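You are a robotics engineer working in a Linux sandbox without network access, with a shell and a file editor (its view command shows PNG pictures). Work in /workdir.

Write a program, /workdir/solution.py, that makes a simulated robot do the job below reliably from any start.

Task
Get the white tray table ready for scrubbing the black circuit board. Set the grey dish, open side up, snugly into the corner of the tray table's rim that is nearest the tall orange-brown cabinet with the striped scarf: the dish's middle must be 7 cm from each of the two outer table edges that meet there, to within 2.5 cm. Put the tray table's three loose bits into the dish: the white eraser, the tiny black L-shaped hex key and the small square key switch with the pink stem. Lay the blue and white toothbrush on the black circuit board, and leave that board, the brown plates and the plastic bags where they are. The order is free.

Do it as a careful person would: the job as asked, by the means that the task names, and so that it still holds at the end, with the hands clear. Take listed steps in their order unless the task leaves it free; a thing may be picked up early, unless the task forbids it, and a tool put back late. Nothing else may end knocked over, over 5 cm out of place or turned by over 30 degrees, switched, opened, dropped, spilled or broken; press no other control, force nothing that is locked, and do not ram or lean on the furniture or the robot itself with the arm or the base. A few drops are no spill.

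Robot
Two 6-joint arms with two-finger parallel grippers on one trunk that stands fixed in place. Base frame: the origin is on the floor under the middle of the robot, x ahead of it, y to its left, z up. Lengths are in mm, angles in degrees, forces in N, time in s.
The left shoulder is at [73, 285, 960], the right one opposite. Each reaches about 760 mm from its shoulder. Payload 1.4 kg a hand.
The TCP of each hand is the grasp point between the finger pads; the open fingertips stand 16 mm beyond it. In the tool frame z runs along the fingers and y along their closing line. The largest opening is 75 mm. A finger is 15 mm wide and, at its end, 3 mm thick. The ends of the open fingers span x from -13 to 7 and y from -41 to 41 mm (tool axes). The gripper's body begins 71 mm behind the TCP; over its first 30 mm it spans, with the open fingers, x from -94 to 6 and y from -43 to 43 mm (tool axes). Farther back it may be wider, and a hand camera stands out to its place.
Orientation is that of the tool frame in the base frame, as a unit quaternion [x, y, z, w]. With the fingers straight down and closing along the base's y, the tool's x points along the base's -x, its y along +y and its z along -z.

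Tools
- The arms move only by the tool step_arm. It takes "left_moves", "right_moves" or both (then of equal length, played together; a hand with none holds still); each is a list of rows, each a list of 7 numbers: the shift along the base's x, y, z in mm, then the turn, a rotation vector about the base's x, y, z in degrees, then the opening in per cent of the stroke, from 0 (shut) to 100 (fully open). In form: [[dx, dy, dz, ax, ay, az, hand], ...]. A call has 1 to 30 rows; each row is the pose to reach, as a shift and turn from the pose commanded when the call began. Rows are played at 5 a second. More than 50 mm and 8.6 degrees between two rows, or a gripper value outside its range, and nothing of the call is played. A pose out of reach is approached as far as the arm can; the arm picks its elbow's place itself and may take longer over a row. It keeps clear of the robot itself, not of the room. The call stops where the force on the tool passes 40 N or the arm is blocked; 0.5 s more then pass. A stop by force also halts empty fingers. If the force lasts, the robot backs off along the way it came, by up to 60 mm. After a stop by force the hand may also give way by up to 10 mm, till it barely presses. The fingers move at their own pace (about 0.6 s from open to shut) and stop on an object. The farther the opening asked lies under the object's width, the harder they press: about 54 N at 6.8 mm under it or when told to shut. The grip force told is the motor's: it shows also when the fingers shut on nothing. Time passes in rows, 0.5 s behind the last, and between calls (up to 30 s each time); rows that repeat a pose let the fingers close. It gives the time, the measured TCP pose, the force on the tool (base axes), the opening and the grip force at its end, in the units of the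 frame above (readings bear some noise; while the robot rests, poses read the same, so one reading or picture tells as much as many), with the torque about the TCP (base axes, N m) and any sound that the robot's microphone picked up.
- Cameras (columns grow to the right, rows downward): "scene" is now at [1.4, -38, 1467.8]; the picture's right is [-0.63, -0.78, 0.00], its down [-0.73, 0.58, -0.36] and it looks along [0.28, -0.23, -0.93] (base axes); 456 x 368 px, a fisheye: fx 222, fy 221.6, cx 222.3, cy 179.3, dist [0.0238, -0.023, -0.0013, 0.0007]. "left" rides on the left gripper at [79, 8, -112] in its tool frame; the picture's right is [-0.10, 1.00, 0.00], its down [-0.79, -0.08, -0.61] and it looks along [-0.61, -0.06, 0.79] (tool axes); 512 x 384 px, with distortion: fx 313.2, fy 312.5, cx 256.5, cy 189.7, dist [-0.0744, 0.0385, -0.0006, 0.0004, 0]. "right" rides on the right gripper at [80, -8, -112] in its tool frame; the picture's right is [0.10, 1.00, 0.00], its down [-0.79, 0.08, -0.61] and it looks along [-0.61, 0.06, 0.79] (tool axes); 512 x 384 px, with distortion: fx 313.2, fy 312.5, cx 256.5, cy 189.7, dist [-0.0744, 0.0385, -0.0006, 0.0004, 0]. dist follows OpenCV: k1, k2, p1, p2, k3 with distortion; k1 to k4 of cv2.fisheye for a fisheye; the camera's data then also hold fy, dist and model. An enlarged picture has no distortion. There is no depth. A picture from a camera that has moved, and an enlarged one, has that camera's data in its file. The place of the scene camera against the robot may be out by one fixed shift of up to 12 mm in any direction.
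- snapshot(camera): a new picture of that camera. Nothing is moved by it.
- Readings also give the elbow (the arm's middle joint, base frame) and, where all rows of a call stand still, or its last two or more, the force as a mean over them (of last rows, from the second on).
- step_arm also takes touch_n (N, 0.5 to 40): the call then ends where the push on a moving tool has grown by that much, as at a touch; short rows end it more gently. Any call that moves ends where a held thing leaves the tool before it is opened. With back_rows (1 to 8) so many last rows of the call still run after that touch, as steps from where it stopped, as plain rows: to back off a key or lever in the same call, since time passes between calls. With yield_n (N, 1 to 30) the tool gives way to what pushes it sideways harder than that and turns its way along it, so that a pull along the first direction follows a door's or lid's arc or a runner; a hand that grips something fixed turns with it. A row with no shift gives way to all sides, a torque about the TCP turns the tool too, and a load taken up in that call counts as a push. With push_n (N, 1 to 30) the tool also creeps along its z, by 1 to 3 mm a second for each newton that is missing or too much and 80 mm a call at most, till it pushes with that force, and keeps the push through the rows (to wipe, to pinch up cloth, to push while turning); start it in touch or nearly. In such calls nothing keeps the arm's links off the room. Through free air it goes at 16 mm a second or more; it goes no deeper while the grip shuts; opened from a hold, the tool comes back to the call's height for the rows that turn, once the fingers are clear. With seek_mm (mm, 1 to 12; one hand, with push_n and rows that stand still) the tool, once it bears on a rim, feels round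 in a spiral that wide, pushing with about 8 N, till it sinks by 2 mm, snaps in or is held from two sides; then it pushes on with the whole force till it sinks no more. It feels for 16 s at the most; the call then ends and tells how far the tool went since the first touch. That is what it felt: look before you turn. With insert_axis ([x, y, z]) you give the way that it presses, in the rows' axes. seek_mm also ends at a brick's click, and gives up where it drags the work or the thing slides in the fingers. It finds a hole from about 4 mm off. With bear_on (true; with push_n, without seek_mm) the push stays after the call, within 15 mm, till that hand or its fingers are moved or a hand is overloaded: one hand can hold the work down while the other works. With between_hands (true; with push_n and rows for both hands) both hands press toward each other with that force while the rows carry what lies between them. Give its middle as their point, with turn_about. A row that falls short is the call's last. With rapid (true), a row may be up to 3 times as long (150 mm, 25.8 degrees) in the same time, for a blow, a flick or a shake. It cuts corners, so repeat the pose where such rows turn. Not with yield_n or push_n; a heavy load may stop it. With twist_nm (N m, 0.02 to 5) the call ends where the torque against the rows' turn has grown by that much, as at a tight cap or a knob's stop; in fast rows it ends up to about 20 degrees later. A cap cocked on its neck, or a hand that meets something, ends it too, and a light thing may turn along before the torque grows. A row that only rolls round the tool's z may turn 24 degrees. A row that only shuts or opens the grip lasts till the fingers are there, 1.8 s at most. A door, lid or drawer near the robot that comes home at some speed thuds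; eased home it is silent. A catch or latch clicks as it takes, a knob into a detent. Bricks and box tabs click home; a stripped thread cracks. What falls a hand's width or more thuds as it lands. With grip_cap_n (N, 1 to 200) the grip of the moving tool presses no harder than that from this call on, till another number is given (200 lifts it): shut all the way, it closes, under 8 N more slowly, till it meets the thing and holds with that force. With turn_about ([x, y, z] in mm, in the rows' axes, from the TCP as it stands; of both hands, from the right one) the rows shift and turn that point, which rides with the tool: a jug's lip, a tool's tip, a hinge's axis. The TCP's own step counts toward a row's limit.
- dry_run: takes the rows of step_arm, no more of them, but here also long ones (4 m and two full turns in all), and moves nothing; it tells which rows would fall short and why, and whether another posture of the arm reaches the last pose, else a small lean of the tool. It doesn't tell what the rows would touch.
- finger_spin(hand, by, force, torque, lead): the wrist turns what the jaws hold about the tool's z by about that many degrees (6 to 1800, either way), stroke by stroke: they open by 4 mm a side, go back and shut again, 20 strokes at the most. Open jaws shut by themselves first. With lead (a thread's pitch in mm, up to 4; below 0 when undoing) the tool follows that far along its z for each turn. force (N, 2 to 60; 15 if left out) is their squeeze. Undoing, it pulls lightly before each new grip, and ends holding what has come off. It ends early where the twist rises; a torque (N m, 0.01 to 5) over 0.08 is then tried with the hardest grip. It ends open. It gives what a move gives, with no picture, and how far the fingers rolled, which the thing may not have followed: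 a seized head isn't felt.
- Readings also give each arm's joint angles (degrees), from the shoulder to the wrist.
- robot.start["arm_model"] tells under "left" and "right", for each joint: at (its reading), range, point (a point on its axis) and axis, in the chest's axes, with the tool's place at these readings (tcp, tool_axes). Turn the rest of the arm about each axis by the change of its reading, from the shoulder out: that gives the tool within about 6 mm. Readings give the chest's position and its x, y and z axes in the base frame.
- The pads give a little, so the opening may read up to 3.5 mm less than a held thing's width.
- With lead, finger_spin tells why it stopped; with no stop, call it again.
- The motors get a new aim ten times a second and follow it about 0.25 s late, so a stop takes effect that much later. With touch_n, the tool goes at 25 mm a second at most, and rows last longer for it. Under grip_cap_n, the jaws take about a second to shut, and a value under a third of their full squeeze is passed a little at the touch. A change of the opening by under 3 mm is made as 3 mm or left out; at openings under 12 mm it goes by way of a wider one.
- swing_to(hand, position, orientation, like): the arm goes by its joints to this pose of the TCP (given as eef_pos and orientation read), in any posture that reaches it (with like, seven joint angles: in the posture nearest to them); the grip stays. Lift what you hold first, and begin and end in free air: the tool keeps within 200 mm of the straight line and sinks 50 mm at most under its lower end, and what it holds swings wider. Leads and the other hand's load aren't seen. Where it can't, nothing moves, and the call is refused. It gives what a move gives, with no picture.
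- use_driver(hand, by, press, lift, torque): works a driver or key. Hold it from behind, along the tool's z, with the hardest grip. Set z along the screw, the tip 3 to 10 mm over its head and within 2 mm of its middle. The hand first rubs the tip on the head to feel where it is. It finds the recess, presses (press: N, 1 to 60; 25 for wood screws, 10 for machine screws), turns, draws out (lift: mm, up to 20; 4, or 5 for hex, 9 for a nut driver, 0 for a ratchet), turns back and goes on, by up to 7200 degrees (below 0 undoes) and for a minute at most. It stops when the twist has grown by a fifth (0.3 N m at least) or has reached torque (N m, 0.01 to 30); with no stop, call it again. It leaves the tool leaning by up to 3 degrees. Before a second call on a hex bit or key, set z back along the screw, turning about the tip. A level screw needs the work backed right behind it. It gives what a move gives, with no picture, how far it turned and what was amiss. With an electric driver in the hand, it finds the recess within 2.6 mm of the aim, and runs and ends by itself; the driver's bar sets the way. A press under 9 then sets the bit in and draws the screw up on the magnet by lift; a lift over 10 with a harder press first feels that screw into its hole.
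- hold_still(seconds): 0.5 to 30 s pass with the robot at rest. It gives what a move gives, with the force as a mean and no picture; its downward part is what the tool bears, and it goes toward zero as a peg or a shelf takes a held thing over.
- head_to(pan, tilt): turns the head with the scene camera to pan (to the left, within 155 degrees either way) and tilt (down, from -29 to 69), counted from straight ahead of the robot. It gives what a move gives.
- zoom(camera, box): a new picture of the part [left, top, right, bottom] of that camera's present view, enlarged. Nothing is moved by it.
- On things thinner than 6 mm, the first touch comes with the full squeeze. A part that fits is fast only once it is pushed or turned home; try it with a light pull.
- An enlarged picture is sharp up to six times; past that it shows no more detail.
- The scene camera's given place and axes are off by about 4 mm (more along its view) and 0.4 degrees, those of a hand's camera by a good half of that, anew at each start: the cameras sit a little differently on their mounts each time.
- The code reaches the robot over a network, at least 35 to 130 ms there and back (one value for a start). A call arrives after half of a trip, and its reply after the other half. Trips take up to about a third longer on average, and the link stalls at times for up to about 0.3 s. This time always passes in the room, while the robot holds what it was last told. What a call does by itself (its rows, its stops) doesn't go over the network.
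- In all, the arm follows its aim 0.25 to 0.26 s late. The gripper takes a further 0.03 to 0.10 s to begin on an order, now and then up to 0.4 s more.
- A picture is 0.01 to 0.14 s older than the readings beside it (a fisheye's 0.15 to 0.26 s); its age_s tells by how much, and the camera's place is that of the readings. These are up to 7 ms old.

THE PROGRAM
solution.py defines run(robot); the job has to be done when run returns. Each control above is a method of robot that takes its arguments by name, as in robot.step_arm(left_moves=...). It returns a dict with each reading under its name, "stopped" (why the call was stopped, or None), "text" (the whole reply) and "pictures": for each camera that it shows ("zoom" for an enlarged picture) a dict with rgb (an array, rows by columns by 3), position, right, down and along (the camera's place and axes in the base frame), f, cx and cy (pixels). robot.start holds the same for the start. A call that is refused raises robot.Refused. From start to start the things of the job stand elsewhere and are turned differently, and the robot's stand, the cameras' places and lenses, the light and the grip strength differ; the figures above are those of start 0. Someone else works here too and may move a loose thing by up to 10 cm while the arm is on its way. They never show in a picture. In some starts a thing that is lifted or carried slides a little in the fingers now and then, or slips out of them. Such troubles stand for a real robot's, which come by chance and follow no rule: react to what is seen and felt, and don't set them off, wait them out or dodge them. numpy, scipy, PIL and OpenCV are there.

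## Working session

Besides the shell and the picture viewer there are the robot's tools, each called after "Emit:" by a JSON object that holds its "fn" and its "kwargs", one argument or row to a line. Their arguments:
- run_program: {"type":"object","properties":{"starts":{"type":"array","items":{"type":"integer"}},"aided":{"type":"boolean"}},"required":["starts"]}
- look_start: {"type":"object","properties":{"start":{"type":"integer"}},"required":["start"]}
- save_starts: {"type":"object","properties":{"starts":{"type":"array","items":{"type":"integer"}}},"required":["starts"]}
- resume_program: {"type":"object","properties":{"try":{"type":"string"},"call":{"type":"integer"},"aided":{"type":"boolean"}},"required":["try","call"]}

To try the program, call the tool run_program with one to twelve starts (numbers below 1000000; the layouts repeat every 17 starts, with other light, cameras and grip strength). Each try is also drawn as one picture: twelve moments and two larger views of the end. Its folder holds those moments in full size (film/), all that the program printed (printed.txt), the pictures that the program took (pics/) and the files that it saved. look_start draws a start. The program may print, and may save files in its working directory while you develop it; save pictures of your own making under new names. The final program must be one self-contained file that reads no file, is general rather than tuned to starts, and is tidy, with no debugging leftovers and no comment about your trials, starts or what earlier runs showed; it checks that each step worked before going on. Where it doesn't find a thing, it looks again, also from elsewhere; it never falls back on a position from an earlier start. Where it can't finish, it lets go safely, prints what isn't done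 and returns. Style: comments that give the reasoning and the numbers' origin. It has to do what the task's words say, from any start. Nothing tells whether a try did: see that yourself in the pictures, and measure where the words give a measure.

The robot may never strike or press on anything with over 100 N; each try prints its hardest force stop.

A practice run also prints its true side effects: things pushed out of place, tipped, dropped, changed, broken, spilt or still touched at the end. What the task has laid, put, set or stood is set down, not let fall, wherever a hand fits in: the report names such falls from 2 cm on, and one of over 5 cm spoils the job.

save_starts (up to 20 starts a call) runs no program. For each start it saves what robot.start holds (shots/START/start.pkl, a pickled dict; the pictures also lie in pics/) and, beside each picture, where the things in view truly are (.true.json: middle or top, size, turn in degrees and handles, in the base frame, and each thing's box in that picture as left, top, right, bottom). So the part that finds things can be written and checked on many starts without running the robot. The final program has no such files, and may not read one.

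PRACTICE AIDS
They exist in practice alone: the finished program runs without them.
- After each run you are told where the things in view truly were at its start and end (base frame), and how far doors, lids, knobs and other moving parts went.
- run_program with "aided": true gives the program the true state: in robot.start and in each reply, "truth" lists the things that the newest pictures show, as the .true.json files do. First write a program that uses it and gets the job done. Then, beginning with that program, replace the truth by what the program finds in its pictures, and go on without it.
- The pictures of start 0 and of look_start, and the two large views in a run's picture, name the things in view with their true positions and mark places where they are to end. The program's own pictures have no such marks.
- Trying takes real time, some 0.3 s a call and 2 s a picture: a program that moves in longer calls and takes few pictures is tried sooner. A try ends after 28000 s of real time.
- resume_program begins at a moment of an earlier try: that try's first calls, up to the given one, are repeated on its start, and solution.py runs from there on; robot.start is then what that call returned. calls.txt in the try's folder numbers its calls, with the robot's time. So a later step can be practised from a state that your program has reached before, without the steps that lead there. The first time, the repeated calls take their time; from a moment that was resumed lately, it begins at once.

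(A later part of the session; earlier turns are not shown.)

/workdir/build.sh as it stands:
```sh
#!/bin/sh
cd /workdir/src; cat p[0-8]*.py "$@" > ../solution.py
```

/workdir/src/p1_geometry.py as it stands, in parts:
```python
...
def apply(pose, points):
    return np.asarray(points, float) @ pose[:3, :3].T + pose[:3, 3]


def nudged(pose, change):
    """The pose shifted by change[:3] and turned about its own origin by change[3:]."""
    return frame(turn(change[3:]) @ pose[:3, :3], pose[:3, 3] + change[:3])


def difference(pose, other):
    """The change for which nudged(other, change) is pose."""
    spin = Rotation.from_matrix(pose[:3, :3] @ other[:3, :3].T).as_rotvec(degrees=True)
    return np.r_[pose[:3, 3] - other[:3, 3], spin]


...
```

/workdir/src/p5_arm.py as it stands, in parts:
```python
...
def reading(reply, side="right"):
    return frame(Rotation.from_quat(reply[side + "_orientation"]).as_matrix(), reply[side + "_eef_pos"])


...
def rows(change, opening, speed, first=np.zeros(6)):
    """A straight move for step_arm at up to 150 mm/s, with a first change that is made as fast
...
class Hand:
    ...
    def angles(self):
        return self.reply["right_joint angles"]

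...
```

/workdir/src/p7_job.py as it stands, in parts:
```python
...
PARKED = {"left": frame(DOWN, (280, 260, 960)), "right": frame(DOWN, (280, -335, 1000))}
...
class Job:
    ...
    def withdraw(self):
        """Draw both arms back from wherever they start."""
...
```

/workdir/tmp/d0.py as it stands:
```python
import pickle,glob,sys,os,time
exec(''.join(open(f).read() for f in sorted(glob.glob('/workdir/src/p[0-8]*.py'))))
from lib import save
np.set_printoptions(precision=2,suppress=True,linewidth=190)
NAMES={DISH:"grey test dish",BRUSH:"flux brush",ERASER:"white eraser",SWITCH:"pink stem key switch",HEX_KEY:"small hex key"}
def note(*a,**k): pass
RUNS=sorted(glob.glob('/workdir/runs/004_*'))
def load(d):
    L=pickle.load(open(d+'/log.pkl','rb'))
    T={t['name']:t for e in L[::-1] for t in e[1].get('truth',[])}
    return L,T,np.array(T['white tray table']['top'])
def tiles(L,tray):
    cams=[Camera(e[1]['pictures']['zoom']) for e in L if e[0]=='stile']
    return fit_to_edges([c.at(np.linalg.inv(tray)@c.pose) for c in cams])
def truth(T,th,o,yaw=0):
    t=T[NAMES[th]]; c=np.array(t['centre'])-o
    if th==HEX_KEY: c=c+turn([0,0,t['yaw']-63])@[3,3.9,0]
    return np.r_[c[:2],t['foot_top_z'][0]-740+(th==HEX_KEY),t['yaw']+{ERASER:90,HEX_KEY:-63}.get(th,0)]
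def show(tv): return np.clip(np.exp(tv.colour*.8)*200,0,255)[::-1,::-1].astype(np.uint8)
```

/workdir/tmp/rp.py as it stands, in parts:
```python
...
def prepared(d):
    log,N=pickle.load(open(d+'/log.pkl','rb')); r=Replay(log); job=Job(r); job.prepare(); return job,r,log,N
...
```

```bash
cd /workdir; python - <<'E'
import pickle,numpy as np,sys
sys.path.insert(0,'tmp')
from d0 import *
np.set_printoptions(precision=1,suppress=True,linewidth=220)
log,N=pickle.load(open('runs/014_start514/log.pkl','rb'))
# integrate commanded pose
cmd=reading(log[0][2])
for i,(n,kw,r) in enumerate(log):
    if n=='step_arm' and 'right_moves' in kw:
        m=np.array(kw['right_moves']); cmd=nudged(cmd,m[-1,:6])
        d=difference(cmd,reading(r))
        if i<170: print(i,len(m),'chg',m[-1,:6],'err',d,'pos',np.array(r['right_eef_pos']),np.array(r['right_joint angles'])[[0,1,3,4,5,6]],np.array(r['right_ft_force']),r['stopped'])
E
```

```text
1 13 chg [-37.1 -23.5 -22.9  -0.3  -0.6  -0.5] err [-0.8 -1.  -0.6 -0.1 -0.3 -0.1] pos [ 280.8 -334.  1000.6] [ -7.3  -0.7 100.7  80.4  90.   -7.4] [3.1 1.1 1.4] None
8 8 chg [ 130.5   97.9 -107.8    0.4    0.8   -0.1] err [ 3.4  2.  -3.   0.1 -0.4 -0.5] pos [ 407.1 -239.1  895.2] [ 8.7 30.5 85.4 65.3 89.6  8.4] [-4.8 -1.  -0.5] None
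10 10 chg [ 61.2  28.6 -49.5  -0.6  -0.4 -50.3] err [ 2.3 -0.3 -2.4 -0.1  0.  -0.5] pos [ 469.5 -208.2  845.1] [ 7.5 42.8 76.6 60.7 89.8 57.5] [-0.7 -0.2 -0.2] None
12 12 chg [ 63.7  49.4 -21.8  -7.5 -19.8  60.3] err [-1.9  1.8 -5.6 -0.1  0.5  0.3] pos [ 537.3 -160.9  826.5] [16.6 47.1 73.4 39.3 92.6  6. ] [-6.6 -3.   0.8] None
14 13 chg [-55.8 -90.7   9.4 -14.1  15.4  64. ] err [-1.  -2.   4.8 -0.2 -0.4 -0. ] pos [ 480.6 -247.8  825.6] [ 12.2  44.3  78.7  57.2  89.7 -63. ] [ 5.3  1.4 -0.6] None
16 11 chg [-81.8  62.4 -10.9   7.9  -7.2 -55.2] err [ 0.3  0.2  1.5  0.1 -0.8 -0.2] pos [ 397.5 -187.6  817.9] [ 18.5  27.8 107.3  35.2  89.8  -1.5] [1.7 0.1 1. ] None
18 10 chg [-118.8 -148.   183.7   -1.5   10.2  -20.2] err [ 0.4 -1.7  3.2 -0.2 -0.5  0. ] pos [ 278.6 -333.7  999.9] [ -7.6  -1.1 101.2  80.3  89.7  -7.2] [ 0.9  1.3 -2.5] None
23 11 chg [ 164.3  123.9 -201.6    0.7   -4.    -7.2] err [ 2.7  0.9 -2.  -0.2 -0.1 -0.1] pos [ 440.7 -212.5  803.5] [10.9 40.3 90.7 44.9 90.  18.4] [-5.3 -1.3  0.7] None
24 2 chg [  2.3 -10.7  -1.3  -2.1   0.2   0.1] err [-0.1 -2.9 -1.7 -0.4  0.3  0.1] pos [ 445.8 -219.3  801.9] [10.6 41.1 89.5 45.3 91.8 18.2] [-4.3 -1.7  1.1] None
26 4 chg [ -3.8  -1.1 -33.3   0.    0.2  -1.2] err [-1.4 -2.6 -4.2 -0.1  0.3 -0.4] pos [ 443.3 -220.8  771.1] [10.5 44.3 91.9 40.2 92.1 18.8] [-0.3  1.   1.6] None
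27 2 chg [ 4.4  1.6  9.4  0.7 -1.3  0.6] err [ 2.7 -1.3  5.4  0.3 -0.6 -0.2] pos [ 443.7 -220.5  770.8] [10.5 44.1 92.3 39.5 91.8 18.2] [ 1.8  0.5 -2.3] None
28 2 chg [ 2.6 -0.5  2.  -0.4 -0.3 -0.6] err [ 5.2 -1.1  7.  -0.  -1.  -0.6] pos [ 443.7 -221.2  771.2] [10.4 44.  92.2 39.7 92.  18.4] [-0.2  0.6 -2.3] None
29 3 chg [ -0.9  -0.4 -12.6  -0.1   0.7  -0.1] err [ 0.2 -1.2 -2.6 -0.1  0.3 -0.5] pos [ 447.8 -221.5  768.2] [10.3 44.6 91.9 38.8 92.2 18.5] [-1.3  0.2  0.9] None
30 3 chg [-5.4  0.5 -6.2  0.3  0.8  0.1] err [-3.4 -0.7 -5.8  0.1  0.7 -0.4] pos [ 446.  -221.6  765.3] [10.3 44.9 92.2 38.6 92.1 18.5] [-0.4  0.5  2.1] None
31 3 chg [-0.8  0.1 -3.4  0.   0.1  0.1] err [-2.1 -0.2 -4.9  0.1  0.9 -0.3] pos [ 443.8 -221.9  760.9] [10.4 45.1 93.  37.6 92.1 18.6] [-0.3 -0.8  1.2] None
32 3 chg [ 2.8  0.7 -3.2  0.1 -0.4  0.1] err [ 1.7 -0.3 -2.9  0.4 -0.2 -0.1] pos [ 442.8 -221.1  755.7] [10.5 46.1 92.6 37.7 92.1 18.7] [-4.2 -0.9  0.4] None
33 3 chg [ 0.8 -0.6 -4.7  0.  -0.   0.3] err [ 2.4 -0.2 -7.4  0.3 -0.3  0.1] pos [ 442.9 -221.8  755.5] [10.3 46.3 92.3 37.9 91.9 18.4] [-4.8 -0.5  3.3] None
34 2 chg [0. 0. 0. 0. 0. 0.] err [ 0.4 -1.1 -7.2  0.1 -0.1  0.1] pos [ 444.9 -220.9  755.3] [10.3 46.4 92.2 37.6 91.8 18.5] [-4.2 -0.5  3.6] None
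35 4 chg [ 3.4  0.6 42.1  0.1 -0.7 -0. ] err [ 3.8 -1.   6.   0.3 -1.  -0. ] pos [ 445.  -220.4  784.3] [10.4 43.2 90.3 42.9 91.8 18.5] [-0.4 -0.6 -3.1] None
36 5 chg [ 19.1 -47.4  -9.3  -0.2   1.3   2.9] err [-0.3 -1.7 -3.1  0.2  0.3  0.1] pos [ 468.2 -267.1  784.1] [ 4.1 46.8 83.9 45.7 91.3  9.5] [-4.4  0.3 -0.1] None
37 5 chg [ 23.6 -46.3   0.6   0.6  -0.4   2.8] err [ 0.2  0.3 -2.8  0.3  0.6  0.2] pos [ 491.3 -315.4  784.4] [-2.  50.8 76.1 48.5 90.3  0.8] [-4.7  0.7  0.5] None
38 2 chg [-0.9  3.9 -1.3  0.6  0.1  0.3] err [-0.6  1.9 -3.9  0.6  0.6  0.1] pos [ 491.2 -313.1  784.2] [-1.8 50.8 76.2 48.5 89.9  0.5] [-0.2  0.5  0.8] None
39 2 chg [ 4.8 -2.3 11.9  0.  -1.6 -0.9] err [ 4.6 -0.1  7.6  0.2 -1.  -0.5] pos [ 490.8 -313.4  784.6] [-2.  50.8 76.1 48.7 89.6  0.7] [ 1.1  0.8 -1.8] None
40 3 chg [ -1.2   0.3 -13.6   0.    0.8  -0. ] err [-0.6  0.  -5.8  0.4  0.6 -0.4] pos [ 494.8 -313.2  784.3] [-2.  50.9 76.  47.9 89.7  0.9] [-5.3 -1.1  1. ] None
41 3 chg [-3.5  0.1 -5.7  0.   0.5 -0. ] err [-2.8  0.1 -6.5  0.1  0.8 -0.3] pos [ 493.6 -313.1  779.3] [-2.  51.4 76.3 47.4 89.4  0.9] [-1.1  0.1  1.3] None
42 3 chg [-1.1 -0.7 -3.2 -0.4  0.2  0. ] err [-2.3 -0.7 -6.4 -0.2  0.6 -0.3] pos [ 492.  -313.1  776. ] [-2.  51.7 76.5 47.1 89.5  0.9] [0.  0.6 1.7] None
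43 3 chg [ 0.4 -0.  -3.2 -0.1 -0.1  0.1] err [-2.7 -0.7 -7.2 -0.3  0.6 -0.2] pos [ 492.8 -313.1  773.7] [-2.  52.  76.6 46.7 89.5  0.9] [-0.7  0.4  1.2] None
44 3 chg [-0.1 -0.  -3.  -0.1 -0.   0.1] err [-2.2 -0.8 -5.6 -0.1  0.7 -0.3] pos [ 492.2 -313.   769.1] [-1.9 52.3 77.2 45.7 89.8  0.9] [ 1.5 -0.2  1.8] None
45 3 chg [ 2.5 -0.6 -2.3 -0.  -0.4  0.5] err [ 1.7 -0.8 -3.  -0.1 -0.1  0. ] pos [ 490.8 -313.6  764.2] [-2.  53.  77.  45.7 89.8  0.5] [-4.8  0.2  0.9] None
46 3 chg [ 1.1  1.7 -3.8  0.5 -0.1 -0.4] err [ 2.8  0.1 -3.1  0.1 -0.5 -0.3] pos [ 490.8 -312.9  760.5] [-2.  53.6 76.8 45.5 89.5  0.6] [-5.   0.2  1.2] None
47 3 chg [-2.2 -1.1 -6.5 -0.4  0.4 -0.1] err [-1.8 -0.5 -8.2 -0.2  0.4 -0.3] pos [ 493.2 -313.4  759.1] [-2.  53.7 76.9 44.7 89.5  0.8] [-1.4  0.8  3.2] None
48 3 chg [-0.2  0.1 -3.  -0.  -0.1  0. ] err [ -2.2  -1.3 -10.9  -0.2   0.3  -0.4] pos [ 493.4 -312.5  758.8] [-1.9 53.8 76.9 44.7 89.6  0.8] [-3.4 -0.5  4.5] None
49 3 chg [ 2.2  1.3 10.9  0.2 -0.3  0.4] err [-0.2  0.  -0.5  0.   0.1  0. ] pos [ 493.6 -312.5  759.3] [-1.9 53.7 76.9 44.7 89.5  0.7] [ 1.2  0.8 -0.4] None
50 2 chg [ 3.7 -0.1  8.3 -0.  -0.9 -0. ] err [ 2.4 -0.1  5.6 -0.1 -0.8 -0. ] pos [ 494.7 -312.5  761.5] [-1.9 53.7 76.4 45.2 89.5  0.7] [ 3.7  0.3 -2.7] None
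51 2 chg [0. 0. 0. 0. 0. 0.] err [ 2.3 -0.1  5.4 -0.  -0.7  0. ] pos [ 494.8 -312.5  761.7] [-1.9 53.6 76.4 45.2 89.5  0.7] [ 4.3 -0.3 -2.4] None
52 6 chg [ 1.2 -0.  43.9 -0.  -0.1 -0. ] err [ 4.4 -0.1  8.7 -0.  -1.   0.1] pos [ 493.9 -312.6  802.3] [-1.9 49.7 73.9 51.8 89.5  0.7] [-0.7  0.2 -1.2] None
53 11 chg [-217.2  -23.9  193.    -0.3    5.     2.8] err [-1.6 -2.9  4.9 -0.3 -0.9  0.4] pos [ 282.7 -333.6  999.1] [ -7.4  -0.5 100.8  79.9  89.7  -7.2] [-0.3  0.4 -1.3] None
58 14 chg [ 335.7   37.6 -202.7   12.3  -26.4   43.6] err [-3.1  0.2 -9.4  0.3  0.4  0.3] pos [ 619.8 -299.2  810.7] [ -3.3  63.5  47.2  49.2  68.4 -43.9] [-1.9 -0.4  3.1] None
59 2 chg [-3.2 -5.1 -9.6  2.   0.9 -0.3] err [-1.7 -2.8 -6.5  0.5  0.1  0.1] pos [ 615.2 -301.3  798.2] [ -4.1  64.5  48.3  48.5  66.6 -44. ] [-2.7  1.4  0.4] None
61 4 chg [  1.7  -2.1 -27.4   0.1  -0.    1.7] err [-0.9 -1.9 -6.5  0.3  0.2  0.4] pos [ 616.1 -304.3  770.8] [ -4.6  67.5  48.5  46.   65.6 -45.9] [-1.3  1.7  0.5] None
62 2 chg [ 2.7 -0.3  2.6  0.1 -0.6 -0. ] err [-0.8 -1.4 -3.8  0.4  0.2 -0. ] pos [ 618.7 -305.1  770.6] [ -4.6  67.8  48.2  45.7  65.6 -46.3] [-0.8  1.   0.4] None
63 2 chg [ 0.1  0.3 10.7  0.2 -0.3 -0.5] err [ 1.4 -1.7  7.5  0.2 -0.6 -0.4] pos [ 616.5 -304.6  770. ] [ -4.7  67.6  48.6  45.8  65.4 -45.9] [ 2.6 -0.3 -1.4] None
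64 3 chg [ -4.8  -0.1 -19.8   0.1   1.5  -0. ] err [-3.  -1.4 -8.   0.3  0.7 -0.2] pos [ 616.1 -304.9  765.7] [ -4.7  68.1  48.7  45.4  65.3 -46. ] [-5.1  0.6  0.8] None
65 3 chg [ 1.4 -0.6 -3.6 -0.2 -0.4  0.4] err [-0.5 -1.6 -5.8  0.   0.2  0.2] pos [ 615.  -305.3  759.9] [ -4.8  68.5  49.2  44.7  65.3 -46. ] [-1.   0.3  0.7] None
66 3 chg [ 2.8 -0.2 -2.5 -0.1 -0.5  0.1] err [-1.5 -1.3 -5.9  0.1  0.5 -0. ] pos [ 618.8 -305.8  757.5] [ -4.8  68.9  49.   43.7  65.3 -46.3] [ 3.7 -0.4  0.8] None
67 3 chg [-2.8  0.6 -6.3  0.2  0.5 -0.4] err [-1.7 -1.4 -8.1  0.2  0.7 -0.5] pos [ 616.2 -305.2  753.4] [ -4.7  68.8  50.1  43.   65.3 -46.1] [-0.5  0.   1.2] None
68 3 chg [ 1.7 -0.3 -2.8 -0.  -0.2 -0.1] err [-0.3 -1.5 -9.8  0.2  0.2 -0.4] pos [ 616.6 -305.4  752.3] [ -4.7  69.3  49.3  43.5  65.3 -46.1] [-7.6  2.   3.1] None
69 3 chg [ 0.4 -0.1 -3.8  0.  -0.1 -0. ] err [ -0.   -1.5 -13.6   0.1   0.   -0.4] pos [ 616.7 -305.4  752.3] [ -4.7  69.5  48.9  43.8  65.3 -46.1] [-8.2  0.5  3.5] None
70 2 chg [0. 0. 0. 0. 0. 0.] err [ -4.1  -1.2 -13.6   0.3   1.1  -0.2] pos [ 620.8 -305.7  752.3] [ -4.7  69.4  49.4  42.2  65.3 -45.9] [-2.3  0.5  2.5] None
71 4 chg [ 7.4 -0.6 50.6 -0.2 -1.9  0. ] err [ 4.6 -1.4 10.3  0.1 -0.9 -0.3] pos [ 619.5 -306.2  779.1] [ -4.8  67.   47.8  46.5  65.3 -46. ] [ 0.8 -0.5 -1. ] None
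72 4 chg [-42.1  10.3  -4.   -0.3   0.6  -1.4] err [ 3.7  1.1  8.4 -0.1 -0.7 -0.5] pos [ 578.3 -298.3  777. ] [ -4.2  55.   71.8  34.   66.1 -44.1] [ 4.4 -1.4 -2. ] None
73 4 chg [-38.3   7.8  -0.   -0.1   0.2  -1.5] err [ 1.9  0.1  4.5 -0.2 -0.9 -0.2] pos [ 541.8 -289.5  780.9] [ -3.3  46.4  87.1  26.5  67.1 -41.4] [ 5.2 -1.3 -1.6] None
74 3 chg [ -4.   -0.3 -15.4   0.    1.4  -0. ] err [-1.1  0.3 -6.8 -0.1  0.5 -0.1] pos [ 540.8 -290.   776.8] [ -3.3  46.8  87.6  25.7  67.  -41.4] [-2.6  0.2  1.8] None
75 3 chg [ 3.9 -0.6 -1.5 -0.2 -0.7  0.4] err [ 1.7 -0.2 -3.6 -0.  -0.2  0. ] pos [ 541.9 -290.1  772. ] [ -3.3  47.5  87.5  25.2  67.3 -41.7] [-7.6  0.   2.2] None
76 3 chg [-2.8 -0.5 -6.   0.5  0.5 -0.5] err [-0.1 -0.1 -4.4  0.2  0.1 -0.1] pos [ 540.9 -290.7  766.9] [ -3.4  48.1  87.7  24.6  67.2 -41.4] [-2.9 -0.6  1.4] None
77 3 chg [ 1.3  0.  -4.2 -0.2 -0.3  0.4] err [-1.9 -0.3 -6.6  0.2  0.5  0.2] pos [ 544.  -290.5  764.9] [ -3.3  48.4  87.7  23.5  67.2 -41.4] [-0.6 -0.8  1.8] None
78 3 chg [-2.   0.1 -4.   0.   0.3  0. ] err [-2.8 -0.1 -6.5  0.2  0.7  0.3] pos [ 543.  -290.6  760.7] [ -3.4  48.7  88.2  22.7  67.2 -41.4] [0.3 0.  2.7] None
79 3 chg [ 3.1 -0.1 -1.5 -0.  -0.5  0. ] err [ 0.9  0.3 -3.3  0.3 -0.2  0.1] pos [ 542.4 -291.1  756. ] [ -3.4  49.5  87.8  22.8  67.2 -41.7] [-3.2  0.5  1.2] None
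80 3 chg [-2.2  0.8 -6.1  0.2  0.5 -0.4] err [-2.4  0.5 -8.5  0.3  0.6 -0.3] pos [ 543.5 -290.5  755.1] [ -3.4  49.8  87.7  22.5  67.  -41.7] [-5.8  0.3  2.6] None
81 2 chg [ 2.4 -0.5  8.5 -0.3 -0.6  0.3] err [-0.4 -0.3 -0.2 -0.   0.1  0. ] pos [ 543.9 -290.2  755.3] [ -3.4  49.7  87.8  22.4  67.  -41.7] [-0.5  0.  -0.7] None
82 2 chg [ 2.3 -0.1  7.4 -0.  -0.7 -0. ] err [ 2.  -0.4  7.  -0.1 -0.6  0. ] pos [ 543.8 -290.2  755.5] [ -3.4  49.7  87.8  22.4  67.  -41.7] [ 0.2  0.4 -0.8] None
83 2 chg [0. 0. 0. 0. 0. 0.] err [ 2.  -0.4  6.9 -0.1 -0.6  0. ] pos [ 543.8 -290.2  755.6] [ -3.4  49.7  87.8  22.4  67.  -41.7] [ 2.3  0.3 -1.1] None
84 6 chg [ 1.7 -0.1 43.2 -0.  -0.3 -0. ] err [ 3.8 -0.3  7.7 -0.1 -0.7 -0.1] pos [ 543.7 -290.4  798. ] [ -3.4  44.8  85.9  29.1  67.  -41.7] [ 0.  -0.3 -1.9] None
85 13 chg [-268.3  -43.3  198.3  -13.8   28.5  -41.6] err [-0.1 -2.2  2.7 -0.3 -0.6 -0.6] pos [ 279.3 -331.9 1001.3] [ -6.6  -0.8 100.7  80.8  90.2  -7.3] [-0.8 -0.2 -2.7] None
90 14 chg [ 312.3  127.8 -200.9    1.1  -12.8   -4.4] err [ 8.9  1.8 15.1  0.3 -2.5 -0.3] pos [ 582.6 -208.   788.1] [ 9.4 79.6 18.5 71.8 91.8 13.4] [ 5.4  0.8 -1.8] None
91 3 chg [  0.7 -10.9   4.8  -1.7  -0.5   0.1] err [ 3.9 -2.9 11.6 -0.2 -1.4  0. ] pos [ 588.4 -214.2  796.4] [ 9.1 80.3 15.2 73.1 93.1 13. ] [ 2.5  0.4 -2.6] None
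93 3 chg [ -5.2  -0.8 -10.6  -0.3   2.   -0. ] err [-2.9 -3.2 -2.9 -0.4  1.3  0.2] pos [ 590.  -214.7  800.4] [ 9.1 76.6 21.7 69.5 93.4 13. ] [6.6 1.3 0.2] None
94 14 chg [-305.3 -117.9  207.7    1.6   10.7    4.3] err [ 4.  -1.6  5.6  0.1 -1.3  0.2] pos [ 277.8 -334.2  999.6] [ -7.5  -1.  101.2  80.5  89.9  -7.5] [-1.   1.4 -3.4] None
99 14 chg [ 309.7  129.8 -201.9    0.4  -12.1   -4.6] err [ 9.3  3.5 13.2  0.2 -2.7 -0.1] pos [ 582.2 -209.5  790.1] [ 9.2 80.  17.2 72.8 91.7 13.4] [ 4.3 -0.1 -3.9] None
100 3 chg [  0.5 -11.    4.8  -1.6  -0.5   0.1] err [ 1.8 -1.8  1.3 -0.2 -0.5 -0.1] pos [ 590.3 -215.3  806.7] [ 9.  76.5 20.6 70.5 93.1 12.7] [ 5.5  1.  -0.6] None
102 5 chg [ -0.6   3.6 -41.5   0.1  -0.   -0.2] err [ 1.5  0.3 -1.4 -0.   0.1 -0.2] pos [ 589.9 -213.7  767.9] [ 9.2 73.8 34.9 58.4 93.4 13. ] [-14.6  -3.    0.9] None
103 2 chg [ -2.1  -2.9 -10.5   0.1   1.3   0.4] err [-2.1 -1.4 -5.1  0.1  0.7 -0. ] pos [ 591.4 -215.   761.1] [ 9.1 77.3 29.4 61.1 93.1 12.6] [3.9 1.3 1.4] None
104 3 chg [ 3.9  1.   7.2  0.3 -1.3 -0.5] err [ 1.2 -1.3  3.6  0.2 -0.7 -0.3] pos [ 592.  -214.1  759.7] [ 9.  77.7 28.8 61.3 92.9 12.9] [4.4 1.1 0.3] None
105 3 chg [-0.7 -1.6 -3.  -0.4 -0.1 -0.1] err [ 2.9 -2.3  3.6 -0.1 -0.9 -0.4] pos [ 589.6 -214.7  756.7] [ 9.  76.3 32.3 59.2 93.  12.9] [-10.8  -2.6   0.9] None
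106 3 chg [  1.3  -0.2 -11.6  -0.1   0.2  -0. ] err [-3.  -1.9 -5.9 -0.2  0.9 -0.3] pos [ 596.8 -215.2  754.6] [ 8.9 77.4 30.8 58.4 93.2 12.9] [8.3 1.5 2.7] None
107 4 chg [ 0.9  3.6  8.2  0.2 -0.8  0.3] err [-0.1  0.1  2.5 -0.2  0.4 -0.1] pos [ 594.8 -213.6  754.4] [ 9.1 75.2 35.2 55.8 93.2 12.9] [-6.1 -1.9 -1.3] None
108 2 chg [0. 0. 0. 0. 0. 0.] err [-1.  -0.1 -1.7 -0.1  0.   0.1] pos [ 595.7 -213.4  758.6] [ 9.1 76.4 31.9 58.3 93.2 12.9] [3.4 0.2 0.4] None
109 2 chg [ 1.   0.1  1.7  0.1 -0.  -0.1] err [ 0.2 -0.2  0.1 -0.  -0.  -0. ] pos [ 595.5 -213.2  758.5] [ 9.1 76.2 32.3 58.  93.2 12.9] [ 1.2  0.1 -0.5] None
110 2 chg [ 2.9  0.5  9.3  0.1 -0.8 -0. ] err [ 1.  -0.1  4.3  0.  -0.6 -0.1] pos [ 597.6 -212.8  763.6] [ 9.2 77.2 29.1 60.  93.2 12.9] [ 7.3  1.1 -0.6] None
111 2 chg [0. 0. 0. 0. 0. 0.] err [ 4.7  0.4  6.6  0.1 -1.  -0.1] pos [ 593.9 -213.3  761.3] [ 9.2 75.8 32.4 58.6 93.2 12.9] [-5.2 -0.4 -1.4] None
112 6 chg [-1.6 -0.3 42.  -0.   0.2  0. ] err [10.3  1.6 21.6  0.5 -3.4 -0.2] pos [ 586.7 -214.8  788.3] [ 9.1 80.2 17.3 71.7 93.2 12.9] [ 5.4  0.9 -4. ] None
113 3 chg [-2.5  1.8 -2.2 -0.   0.2 -0.1] err [-0.6  1.4 -2.1 -0.1  0.1 -0.3] pos [ 595.1 -212.8  809.9] [ 9.2 74.1 24.9 67.  93.2 12.9] [-12.6  -3.2  -0.4] None
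114 2 chg [ -3.8  -0.7 -13.8  -0.4   1.4   0. ] err [-2.2  0.3 -5.5 -0.1  0.4 -0.4] pos [ 592.9 -212.4  799.5] [ 9.3 76.1 23.1 67.8 93.4 12.9] [-1.8  0.8  0.1] None
115 15 chg [-308.9 -123.7  211.2    1.1   12.4    4.4] err [ 3.3 -2.2  6.   0.  -1.2  0. ] pos [ 278.5 -333.6  999.2] [ -7.4  -0.9 101.2  80.4  89.9  -7.4] [-2.6  1.3 -4.6] None
120 14 chg [ 310.   129.5 -201.9    0.3  -12.2   -5.8] err [ 5.1  1.8  2.9 -0.1 -1.2 -0.3] pos [ 586.7 -208.1  800.4] [ 9.3 79.3 16.3 73.  91.8 14.3] [ 2.5  1.9 -0.8] None
121 2 chg [  0.4 -11.    4.5  -1.6  -0.4   0.1] err [ 7.4 -1.3  8.8 -0.1 -2.1 -0.1] pos [ 584.8 -216.   798.9] [ 9.  77.7 19.8 71.7 93.4 13.9] [ 6.4  1.1 -2.9] None
123 5 chg [  0.    0.8 -40.9   0.1  -0.   -0.5] err [ -5.4  -2.4 -12.7  -0.4   1.7  -0.3] pos [ 597.6 -214.1  779.5] [ 9.1 73.6 32.8 59.  93.7 14.1] [-10.9  -1.8   1.6] None
124 3 chg [ -2.7   0.3 -11.2   0.1   1.3   0.7] err [-1.8 -1.3 -5.8  0.   0.7  0.1] pos [ 591.3 -214.8  761.4] [ 9.1 77.  29.9 60.9 93.5 13.9] [-2.4  0.3  1.2] None
125 3 chg [-2.2 -0.7 -7.9 -0.1  0.5 -0.1] err [-1.8 -1.9 -7.2  0.   0.7  0. ] pos [ 589.1 -214.9  754.9] [ 9.1 77.3 30.8 60.2 93.5 13.9] [-1.5 -0.7  2.3] None
126 3 chg [ 3.2 -0.  -3.   0.1 -0.6 -0.1] err [ 0.5 -1.5 -9.4  0.2 -0.1 -0. ] pos [ 590.  -215.3  754.1] [ 9.  78.4 28.7 61.4 93.5 13.8] [-8.5 -1.3  3.8] None
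127 2 chg [0. 0. 0. 0. 0. 0.] err [-1.7 -2.4 -9.9 -0.1  0.5 -0. ] pos [ 592.2 -214.4  754.6] [ 9.  78.  29.4 60.4 93.3 13.9] [-1.3  0.8  2.3] None
128 4 chg [ 5.1  0.8 46.6  0.2 -1.3 -0. ] err [ 5.7 -1.  11.4  0.2 -1.7 -0. ] pos [ 589.9 -215.   779.9] [ 9.  81.6 16.3 70.9 93.2 13.9] [ 3.8  0.7 -3. ] None
129 2 chg [-2.5  3.1 -2.5 -0.2  0.1 -0.1] err [-3.1 -0.9 -6.6 -0.3  1.2 -0.3] pos [ 596.2 -212.   795.4] [ 9.2 74.4 27.4 64.2 93.3 13.9] [-12.   -1.9   0.1] None
130 3 chg [ -3.   -2.2 -11.1   0.3   1.3  -0.2] err [-2.1 -1.2 -5.5  0.1  0.9 -0.3] pos [ 592.2 -213.9  783.3] [ 9.1 77.3 24.3 66.1 93.3 14. ] [ 2.  -0.1  0.7] None
131 4 chg [-29.8 -22.5  10.8   0.1  -1.4   1.4] err [-2.9 -1.9 -5.6  0.   1.6  0.1] pos [ 563.2 -235.7  794.1] [ 7.2 58.  60.  47.4 92.7 11.3] [-11.4  -0.6   0.2] None
132 4 chg [-33.1 -22.1  -1.    0.    0.    1. ] err [ 6.6 -2.9  8.3  0.1 -1.1  0.2] pos [ 520.7 -256.8  779.2] [ 5.2 50.8 77.1 40.  91.8  8.4] [-5.9 -0.4 -1. ] None
133 4 chg [-33.3 -22.3  -0.1   0.1   0.    0.9] err [ 8.7 -1.1  7.   0.3 -1.6  0. ] pos [ 485.3 -280.8  780.4] [ 2.5 43.7 90.1 34.6 91.1  4.8] [-1.1  0.9 -1.3] None
134 3 chg [-0.4  1.2 -8.3  0.3  0.8 -0.6] err [ 2.  -1.3 -3.   0.1  0.1 -0.2] pos [ 491.6 -279.4  782.1] [ 2.5 43.9 89.3 34.3 90.9  5.2] [-3.8 -0.1  1. ] None
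135 3 chg [ 1.6 -2.1 -3.  -0.5 -0.2  0.3] err [ 2.1 -2.5 -2.5 -0.1 -0.3  0.1] pos [ 493.1 -280.4  778.6] [ 2.5 44.7 88.7 34.3 91.2  5.1] [-3.6  0.3  2. ] None
136 3 chg [-3.9  0.4 -6.8  0.3  0.6  0.2] err [-1.6 -1.3 -6.1  0.3  0.5 -0.1] pos [ 492.8 -281.1  775.4] [ 2.5 44.9 89.2 33.4 91.1  4.8] [0.4 0.  2.5] None
137 3 chg [-0.4  0.7 -3.4  0.2  0.  -0.5] err [-2.  -0.5 -5.7  0.1  0.7 -0.3] pos [ 492.9 -281.2  771.6] [ 2.3 45.2 89.6 32.6 90.8  4.9] [0.4 1.2 1.5] None
138 3 chg [ 0.8  1.6 -3.  -0.4 -0.1  0.3] err [-1.4 -0.4 -8.4 -0.1  0.6 -0.2] pos [ 493.1 -279.7  771.3] [ 2.6 45.3 89.6 32.5 91.   4.9] [-1.7  0.7  3.6] None
139 3 chg [-1.7 -0.1 -4.  -0.   0.3 -0. ] err [ -2.9   0.1 -12.1  -0.3   0.9  -0.2] pos [ 492.8 -280.3  771. ] [ 2.4 45.3 89.5 32.5 90.8  4.9] [-7.1 -0.7  5.4] None
140 3 chg [-0. -0. -3. -0.  0.  0.] err [ -3.1  -0.1 -15.1  -0.2   0.9  -0.2] pos [ 493.  -280.1  771. ] [ 2.5 45.3 89.6 32.4 90.9  4.9] [-3.4  0.   6.9] None
141 2 chg [0. 0. 0. 0. 0. 0.] err [ -3.2   0.  -15.1  -0.2   1.   -0.2] pos [ 493.1 -280.2  771. ] [ 2.5 45.3 89.6 32.4 90.9  4.9] [-1.9  0.6  5.8] None
142 3 chg [ 6.7  0.3 33.2  0.1 -1.8  0. ] err [ 6.7  0.4  7.8 -0.2 -1.5 -0.2] pos [ 489.9 -280.3  781.2] [ 2.5 44.  89.4 34.4 90.9  4.9] [ 0.6  0.7 -2.8] None
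143 4 chg [ 26.8  23.  -11.3   0.    2.   -0.9] err [ 0.5  0.4 -2.6 -0.2  0.1 -0.3] pos [ 522.9 -257.2  780.4] [ 5.1 51.6 75.3 41.3 91.5  8.2] [-5.8 -0.4  0.7] None
144 4 chg [34.  22.1  0.5 -0.2 -0.1 -0.9] err [-1.3  1.8 -4.5 -0.5  0.4 -0.3] pos [ 558.6 -236.6  782.8] [ 7.  60.6 57.5 49.9 92.1 11.1] [-5.4 -0.9  0.4] None
145 4 chg [33.9 22.2  0.3 -0.2 -0.1 -0.9] err [ 6.   1.4  3.1  0.1 -1.4 -0.2] pos [ 585.2 -214.   775.5] [ 9.1 79.7 21.1 69.  93.2 14. ] [1.9 0.2 0.1] None
146 2 chg [ 2.5 -3.9 10.4 -0.1 -1.2  0.3] err [-2.6 -1.9 -5.  -0.1  0.9  0.2] pos [ 596.3 -214.6  794. ] [ 9.  76.3 23.9 66.3 93.6 13.9] [4.5 1.4 0.6] None
147 2 chg [ -3.7   1.1 -10.9   0.3   1.3   0.2] err [ 3.6  0.1  4.8  0.3 -1.  -0.1] pos [ 586.4 -215.5  773.3] [ 9.  79.4 22.4 67.8 93.2 13.6] [ 7.8  0.8 -2.7] None
148 4 chg [ -1.6  -0.8 -18.3  -0.4   0.8  -0.5] err [-0.9 -0.8 -2.4 -0.2  0.  -0.2] pos [ 589.3 -215.4  762.2] [ 9.  80.9 21.8 66.5 93.2 13.8] [3.3 0.7 0.6] None
149 3 chg [ 1.4  2.4 -3.1  0.1 -0.7  0.2] err [-8.3 -1.4 -8.9 -0.5  2.2 -0.2] pos [ 598.1 -212.4  765.6] [ 9.1 77.5 27.9 60.9 93.2 13.8] [-6.9 -2.   0. ] None
150 3 chg [ 3.2  0.5 -8.3  0.1 -0.8 -0. ] err [ 2.7  0.5 -6.8 -0.2 -0.4 -0.2] pos [ 590.3 -213.8  755.2] [ 9.1 78.1 29.1 61.1 93.3 13.8] [-12.7  -2.6   1.7] None
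151 3 chg [ 1.7 -2.7 -3.   0.  -0.2 -0.3] err [-0.4 -1.  -9.2 -0.3  0.1 -0.3] pos [ 595.  -215.   754.6] [ 8.9 79.3 26.9 61.4 93.3 13.8] [-4.9 -0.4  2.3] None
152 2 chg [ 0.4  1.   9.2  0.3 -0.1  0.3] err [ 0.1 -0.2 -0.3  0.   0.1 -0.1] pos [ 594.9 -214.8  754.9] [ 8.9 78.8 27.8 60.8 93.3 13.8] [-5.  -1.1  0.1] None
153 2 chg [ 3.   0.5  9.7  0.1 -0.9 -0. ] err [ 2.5 -0.6  6.2  0.2 -0.9 -0.2] pos [ 595.5 -213.9  758.1] [ 9.  79.7 25.2 62.6 93.3 13.8] [ 9.   0.9 -1.9] None
154 2 chg [0. 0. 0. 0. 0. 0.] err [ 0.6 -1.   0.1  0.1  0.4 -0.1] pos [ 597.4 -213.5  764.2] [ 9.  76.7 29.9 59.7 93.3 13.8] [-8.9 -1.4  0.3] None
155 5 chg [ 2.5  0.4 45.6  0.2 -1.1 -0. ] err [ 2.1 -0.3 15.1  0.2 -0.9 -0.1] pos [ 598.4 -213.8  794.8] [ 9.  79.7 17.  69.7 93.3 13.8] [ 2.2  0.4 -2.7] None
156 2 chg [-2.3  2.1 -2.7 -0.4  0.1 -0.1] err [-2.3 -0.   0.4 -0.3  0.6 -0.3] pos [ 600.5 -212.   806.8] [ 9.1 74.8 24.1 66.  93.3 13.8] [-0.8 -0.1 -0.2] None
157 2 chg [ -3.2  -1.  -10.9  -0.2   1.2  -0. ] err [-3.   0.1 -3.5 -0.2  0.8  0. ] pos [ 598.  -213.1  799.8] [ 9.1 77.7 19.9 68.5 93.5 14.1] [ 1.3 -0.6  1.9] None
158 15 chg [-313.2 -122.9  208.9    1.1   13.     5.6] err [ 1.9 -1.1  4.4  0.  -1.1  0.1] pos [ 279.9 -334.7 1000.9] [ -7.6  -0.6 100.6  80.7  89.9  -7.7] [-2.8  1.5 -3. ] None
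163 14 chg [ 309.4  127.5 -202.     0.3  -12.2   -5.2] err [ -5.9  -0.4 -11.5  -0.6   1.7  -0.2] pos [ 597.1 -207.9  814.7] [ 9.1 78.6 14.5 72.5 91.6 13.7] [-0.8 -0.2  1.3] None
164 3 chg [  0.1 -11.    3.9  -1.6  -0.4   0.1] err [ 9.4 -1.4 20.   0.1 -3.4  0. ] pos [ 581.9 -217.9  787.2] [ 8.8 80.4 17.  73.1 93.1 13.4] [ 4.9  0.7 -3. ] None
166 4 chg [  0.4   0.1 -40.    0.1   0.    0. ] err [ -6.8  -3.1 -13.7  -0.6   2.   -0.2] pos [ 598.5 -216.   780.8] [ 8.8 73.4 33.  58.8 93.2 13.1] [-4.2 -0.5  1.2] None
167 3 chg [ -2.5  -0.  -11.5  -0.1   1.2  -0.5] err [ 1.3 -1.4 -0.4 -0.2  0.2 -0.3] pos [ 587.9 -217.8  756. ] [ 8.8 75.9 33.4 59.  93.3 13.3] [-7.6 -1.   0.2] None
168 2 chg [-0.2 -0.3  0.8 -0.1  0.   0.6] err [-0.3 -1.3  0.2 -0.1  0.   0.2] pos [ 589.3 -218.2  756.2] [ 8.8 77.  31.1 60.3 93.4 13.2] [ 1.6  0.7 -0.9] None
169 3 chg [ 1.3  1.6 -3.1  0.4 -0.3  0.1] err [-0.5 -0.2 -1.3  0.3  0.2  0.1] pos [ 590.8 -217.7  754.6] [ 8.8 76.7 32.  59.1 93.3 13. ] [-6.4 -1.2  1. ] None
```

```bash
cd /workdir; cat tmp/rp.py; python - <<'E'
import pickle,numpy as np,sys
sys.path.insert(0,'tmp')
from d0 import *
np.set_printoptions(precision=1,suppress=True,linewidth=220)
log,N=pickle.load(open('runs/014_start514/log.pkl','rb'))
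print(log[0][2]['arm_model']['right'])
E
```

```text
# replay a logged run through the present code (as far as the calls agree in kind); collects hand views
from d0 import *
class End(Exception): pass
class Replay:
    class Refused(Exception): pass
    def __init__(s,log): s.log=log; s.i=1; s.start=log[0][2]
    def __getattr__(s,name):
        def call(**kw):
            if s.i>=len(s.log) or s.log[s.i][0]!=name: raise End(s.i)
            s.i+=1; return s.log[s.i-1][2]
        return call
def prepared(d):
    log,N=pickle.load(open(d+'/log.pkl','rb')); r=Replay(log); job=Job(r); job.prepare(); return job,r,log,N
def hand_view(job,r,i,place,radius):
    r.i=i; job.hand.reply=[x[2] for x in r.log[:i] if x[0]=='step_arm'][-1]; return job.hand.look(np.array(place,float),radius)
def truth_at(log,i):
    T={t['name']:t for n,kk,rr in log[:i+1] for t in rr.get('truth',[])}; o=np.array(T['white tray table']['top'])
    return {n:truth(T,n,o) for n in FORMS if NAMES[n] in T}
{'at': [-2.28, 7.66, 0.0, 86.7, 86.24, 89.69, -2.8], 'range': [[-148.0, 173.0], [-88.0, 118.0], [0.0, 0.0], [2.0, 175.0], [-88.0, 88.0], [2.0, 178.0], [-118.0, 118.0]], 'point': [[60.0, -300.0, -40.9], [80.0, -300.8, 0.0], [80.0, -300.8, 0.0], [115.1, -302.2, 261.6], [363.8, -312.1, 302.9], [402.5, -313.6, 228.4], [362.7, -311.8, 193.6]], 'axis': [[0.0, 0.0, 1.0], [0.0397, 0.9992, 0.0], [0.0, 0.0, 0.0], [0.0397, 0.9992, 0.0], [0.0397, 0.9992, 0.0], [-0.9992, 0.0397, 0.0104], [-0.0102, 0.0059, -0.9999]], 'slides': [False, False, False, False, False, False, False], 'tcp': [317.3, -311.5, 63.0], 'tool_axes': [[-0.9999, -0.0092, 0.0101], [-0.0092, 0.9999, 0.006], [-0.0102, 0.0059, -0.9999]]}
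```

```bash
cd /workdir; cat > tmp/r1.py <<'E'
from rp import *
np.set_printoptions(precision=1,suppress=True,linewidth=220)
for d in sys.argv[1:]:
    job,r,log,N=prepared(d); h=job.hand
    print(d,'errors',h.calibration.errors,'shoulder',h.shoulder,'wrist',h.wrist)
    out=[]
    for i,(n,kw,rep) in enumerate(log):
        if n=='step_arm':
            h.reply=rep
            def st(p):
                x,y,z=apply(p,h.wrist)-h.shoulder; return np.hypot(np.hypot(x,y)-20,z)
            out.append((i,h.angles[3],st(h.read),st(h.pose)))
    out=np.array(out); o=out[np.argsort(out[:,1])]
    print(o[[0,3,10,20,40,60]].T)
E
cd tmp; python r1.py ../runs/014_start514 ../runs/012_start5* ../runs/012_start62 ../runs/011_*
```

```text
../runs/014_start514 errors [  0.2   0.6   1.   -4.6   1.    0.2 -25.4  -5.9   9.4   0.5  -0.3   0.1  -0.4  -1.5   3.2] shoulder [-526.3  -88.8  220.2] wrist [ -44.2    0.3 -240.7]
[[163.  128.  157.  130.  170.   66. ]
 [ 14.5  16.3  19.9  24.3  31.9  49. ]
 [516.5 516.3 515.6 514.1 510.1 494.5]
 [489.8 488.7 488.2 486.3 481.4 469.4]]
../runs/012_start51 errors [ 0.7  0.4  0.   1.2  1.1 -4.4 19.  17.7  1.6 -0.3 -0.1 -0.1  0.6 -1.   0.4] shoulder [-503.8 -166.3  220.3] wrist [ -44.2    0.1 -240.3]
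[[110.   53.  124.  114.   73.  190. ]
 [ 60.8  67.5  68.7  69.5  70.9  72.8]
 [473.6 461.2 458.  456.6 453.7 449.9]
 [495.6 484.3 479.3 478.8 475.8 475.5]]
../runs/012_start53 errors [-0.1  0.6  0.2  1.3 -0.1  1.   0.2 -1.9  2.2  0.  -0.2  0.   0.3 -1.3  1.6] shoulder [-533.3 -145.6  219.9] wrist [ -44.1    0.4 -240.3]
[[ 79.   96.   70.   73.  149.   39. ]
 [ 47.4  50.4  51.8  53.   56.   69.5]
 [494.3 490.  488.3 486.5 481.4 456.4]
 [493.3 488.8 487.1 485.2 480.  455.4]]
../runs/012_start55 errors [ 0.2  0.1  0.1 -3.8  0.8  0.4 -7.2  5.6  3.3 -0.1 -0.3 -0.1  0.7 -1.5  1.7] shoulder [-548.9 -105.   220.2] wrist [ -44.1    0.4 -240.5]
[[ 56.   64.   67.  159.  257.  246. ]
 [ 45.3  47.8  48.8  52.7  58.9  64.4]
 [498.2 495.8 494.9 487.3 477.4 466.7]
 [490.8 487.9 487.  482.4 470.2 466.4]]
../runs/012_start57 errors [-0.1  0.3  0.4  1.   0.2  0.  25.7 -0.6  1.5 -0.3 -0.1  0.1  0.8 -1.2  1.2] shoulder [-512.1 -146.9  220. ] wrist [ -44.3    0.6 -240.2]
[[138.  136.  133.  185.   14.   34. ]
 [ 64.   67.3  68.2  72.5  79.4  81.8]
 [467.1 460.8 458.8 450.7 433.9 427.9]
 [493.2 487.  484.9 471.4 458.2 453.3]]
../runs/012_start59 errors [-0.6  0.5  0.1  4.5 -1.8 -1.8 23.1 10.1 -0.4 -0.5 -0.3 -0.2 -0.9 -1.3  1.5] shoulder [-492.4 -162.6  220.1] wrist [ -43.7    0.3 -240.2]
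[[147.  157.  152.   77.  282.  273. ]
 [ 59.6  63.4  65.3  66.5  70.7  74.9]
 [475.7 468.8 465.3 462.  453.9 444.5]
 [497.1 490.3 487.  486.2 476.9 467.5]]
../runs/012_start62 errors [ 0.4  0.3  0.5 -0.1  1.4  2.   0.3  6.8  3.9 -0.3 -0.3 -0.  -0.1 -0.9  1.5] shoulder [-488.5 -154.5  220. ] wrist [ -44.1    0.5 -240.3]
[[ 49.   37.   47.   43.  198.  210. ]
 [ 53.4  55.7  57.4  58.7  61.5  63.1]
 [485.7 481.7 478.6 477.3 472.2 469. ]
 [485.8 481.6 478.3 477.  474.5 471.1]]
../runs/011_start41 errors [ 0.6  0.3  0.4 -0.1  1.  -1.9  0.9 -9.3  3.1 -0.2 -0.3  0.3  0.1 -1.4  1.4] shoulder [-490.7 -135.2  220.2] wrist [ -44.    -0.3 -240.5]
[[173.  112.  224.  148.   92.  273. ]
 [ 53.9  55.5  58.4  62.5  68.7  78.6]
 [484.9 482.9 477.6 470.4 458.1 435.6]
 [484.  482.1 471.8 467.2 457.5 433.5]]
../runs/011_start43 errors [ 0.4  0.4 -0.1  1.5  0.4 -0.6  8.1 15.3  0.7 -0.4 -0.3 -0.2 -0.1 -0.1  0.9] shoulder [-491.1 -167.5  220.1] wrist [ -44.     0.3 -240.5]
[[135.  151.  158.  142.  222.  299. ]
 [ 52.1  58.4  59.4  60.6  64.5  73.5]
 [487.4 477.  475.8 473.6 466.2 447.9]
 [497.8 487.5 486.3 484.6 475.3 463.2]]
../runs/011_start44 errors [-0.5  0.1  0.5 -1.5 -0.4 -0.7 -4.8  1.1  3.5 -0.3 -0.4 -0.2 -0.9 -1.1  1.2] shoulder [-489.1 -150.4  219.9] wrist [ -43.8    0.5 -240.2]
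[[137.  127.  133.  150.  121.   40. ]
 [ 45.9  49.   50.6  52.6  58.7  62.1]
 [496.  491.6 489.5 486.8 477.2 471. ]
 [490.5 485.9 483.7 478.8 470.2 462.6]]
../runs/011_start48 errors [-0.4  0.6 -0.4 -0.7 -0.1 -6.3  4.8 -0.9  5.7 -0.2 -0.2 -0.  -1.2 -1.2  1.6] shoulder [-499.1 -144.4  219.9] wrist [ -44.1   -0.1 -240.2]
[[ 83.   76.  108.  184.  146.  141. ]
 [ 52.9  54.8  55.8  63.7  75.5  82.5]
 [487.4 484.9 482.  468.3 443.2 426.1]
 [492.  489.5 485.7 471.4 446.6 429.4]]
```

```bash
cd /workdir; cat > src/x4.py <<'E'

def run(robot):
    job = Job(robot); job.withdraw()
    np.set_printoptions(precision=1, suppress=True, linewidth=200)
    cmd = PARKED["right"].copy()
    def go(ch, speed=100):
        nonlocal cmd
        r = robot.step_arm(right_moves=rows(np.array(ch, float), 75, speed))
        cmd = nudged(cmd, np.array(ch, float))
        import re
        print(ch, 'err', difference(cmd, reading(r)), r['right_joint angles'], r['stopped'],
              [l for l in r['text'].split('\n') if not re.match(r'(left|right)[_ ]|time_s|chest|head pan', l)])
    go([150, 100, -100, 0, 0, 0])
    for over in (2, 6, 15, 40):
        print('over', over)
        go([100 + over, 0, 0, 0, 0, 0]); go([0] * 6); go([-100 - over, 0, 0, 0, 0, 0]); go([0] * 6)
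    print('yaw'); go([0, 0, 0, 0, 0, 150]); go([0] * 6); go([0, 0, 0, 0, 0, -150]); go([0] * 6)
E
./build.sh x4.py
```

```text
(no output)
```

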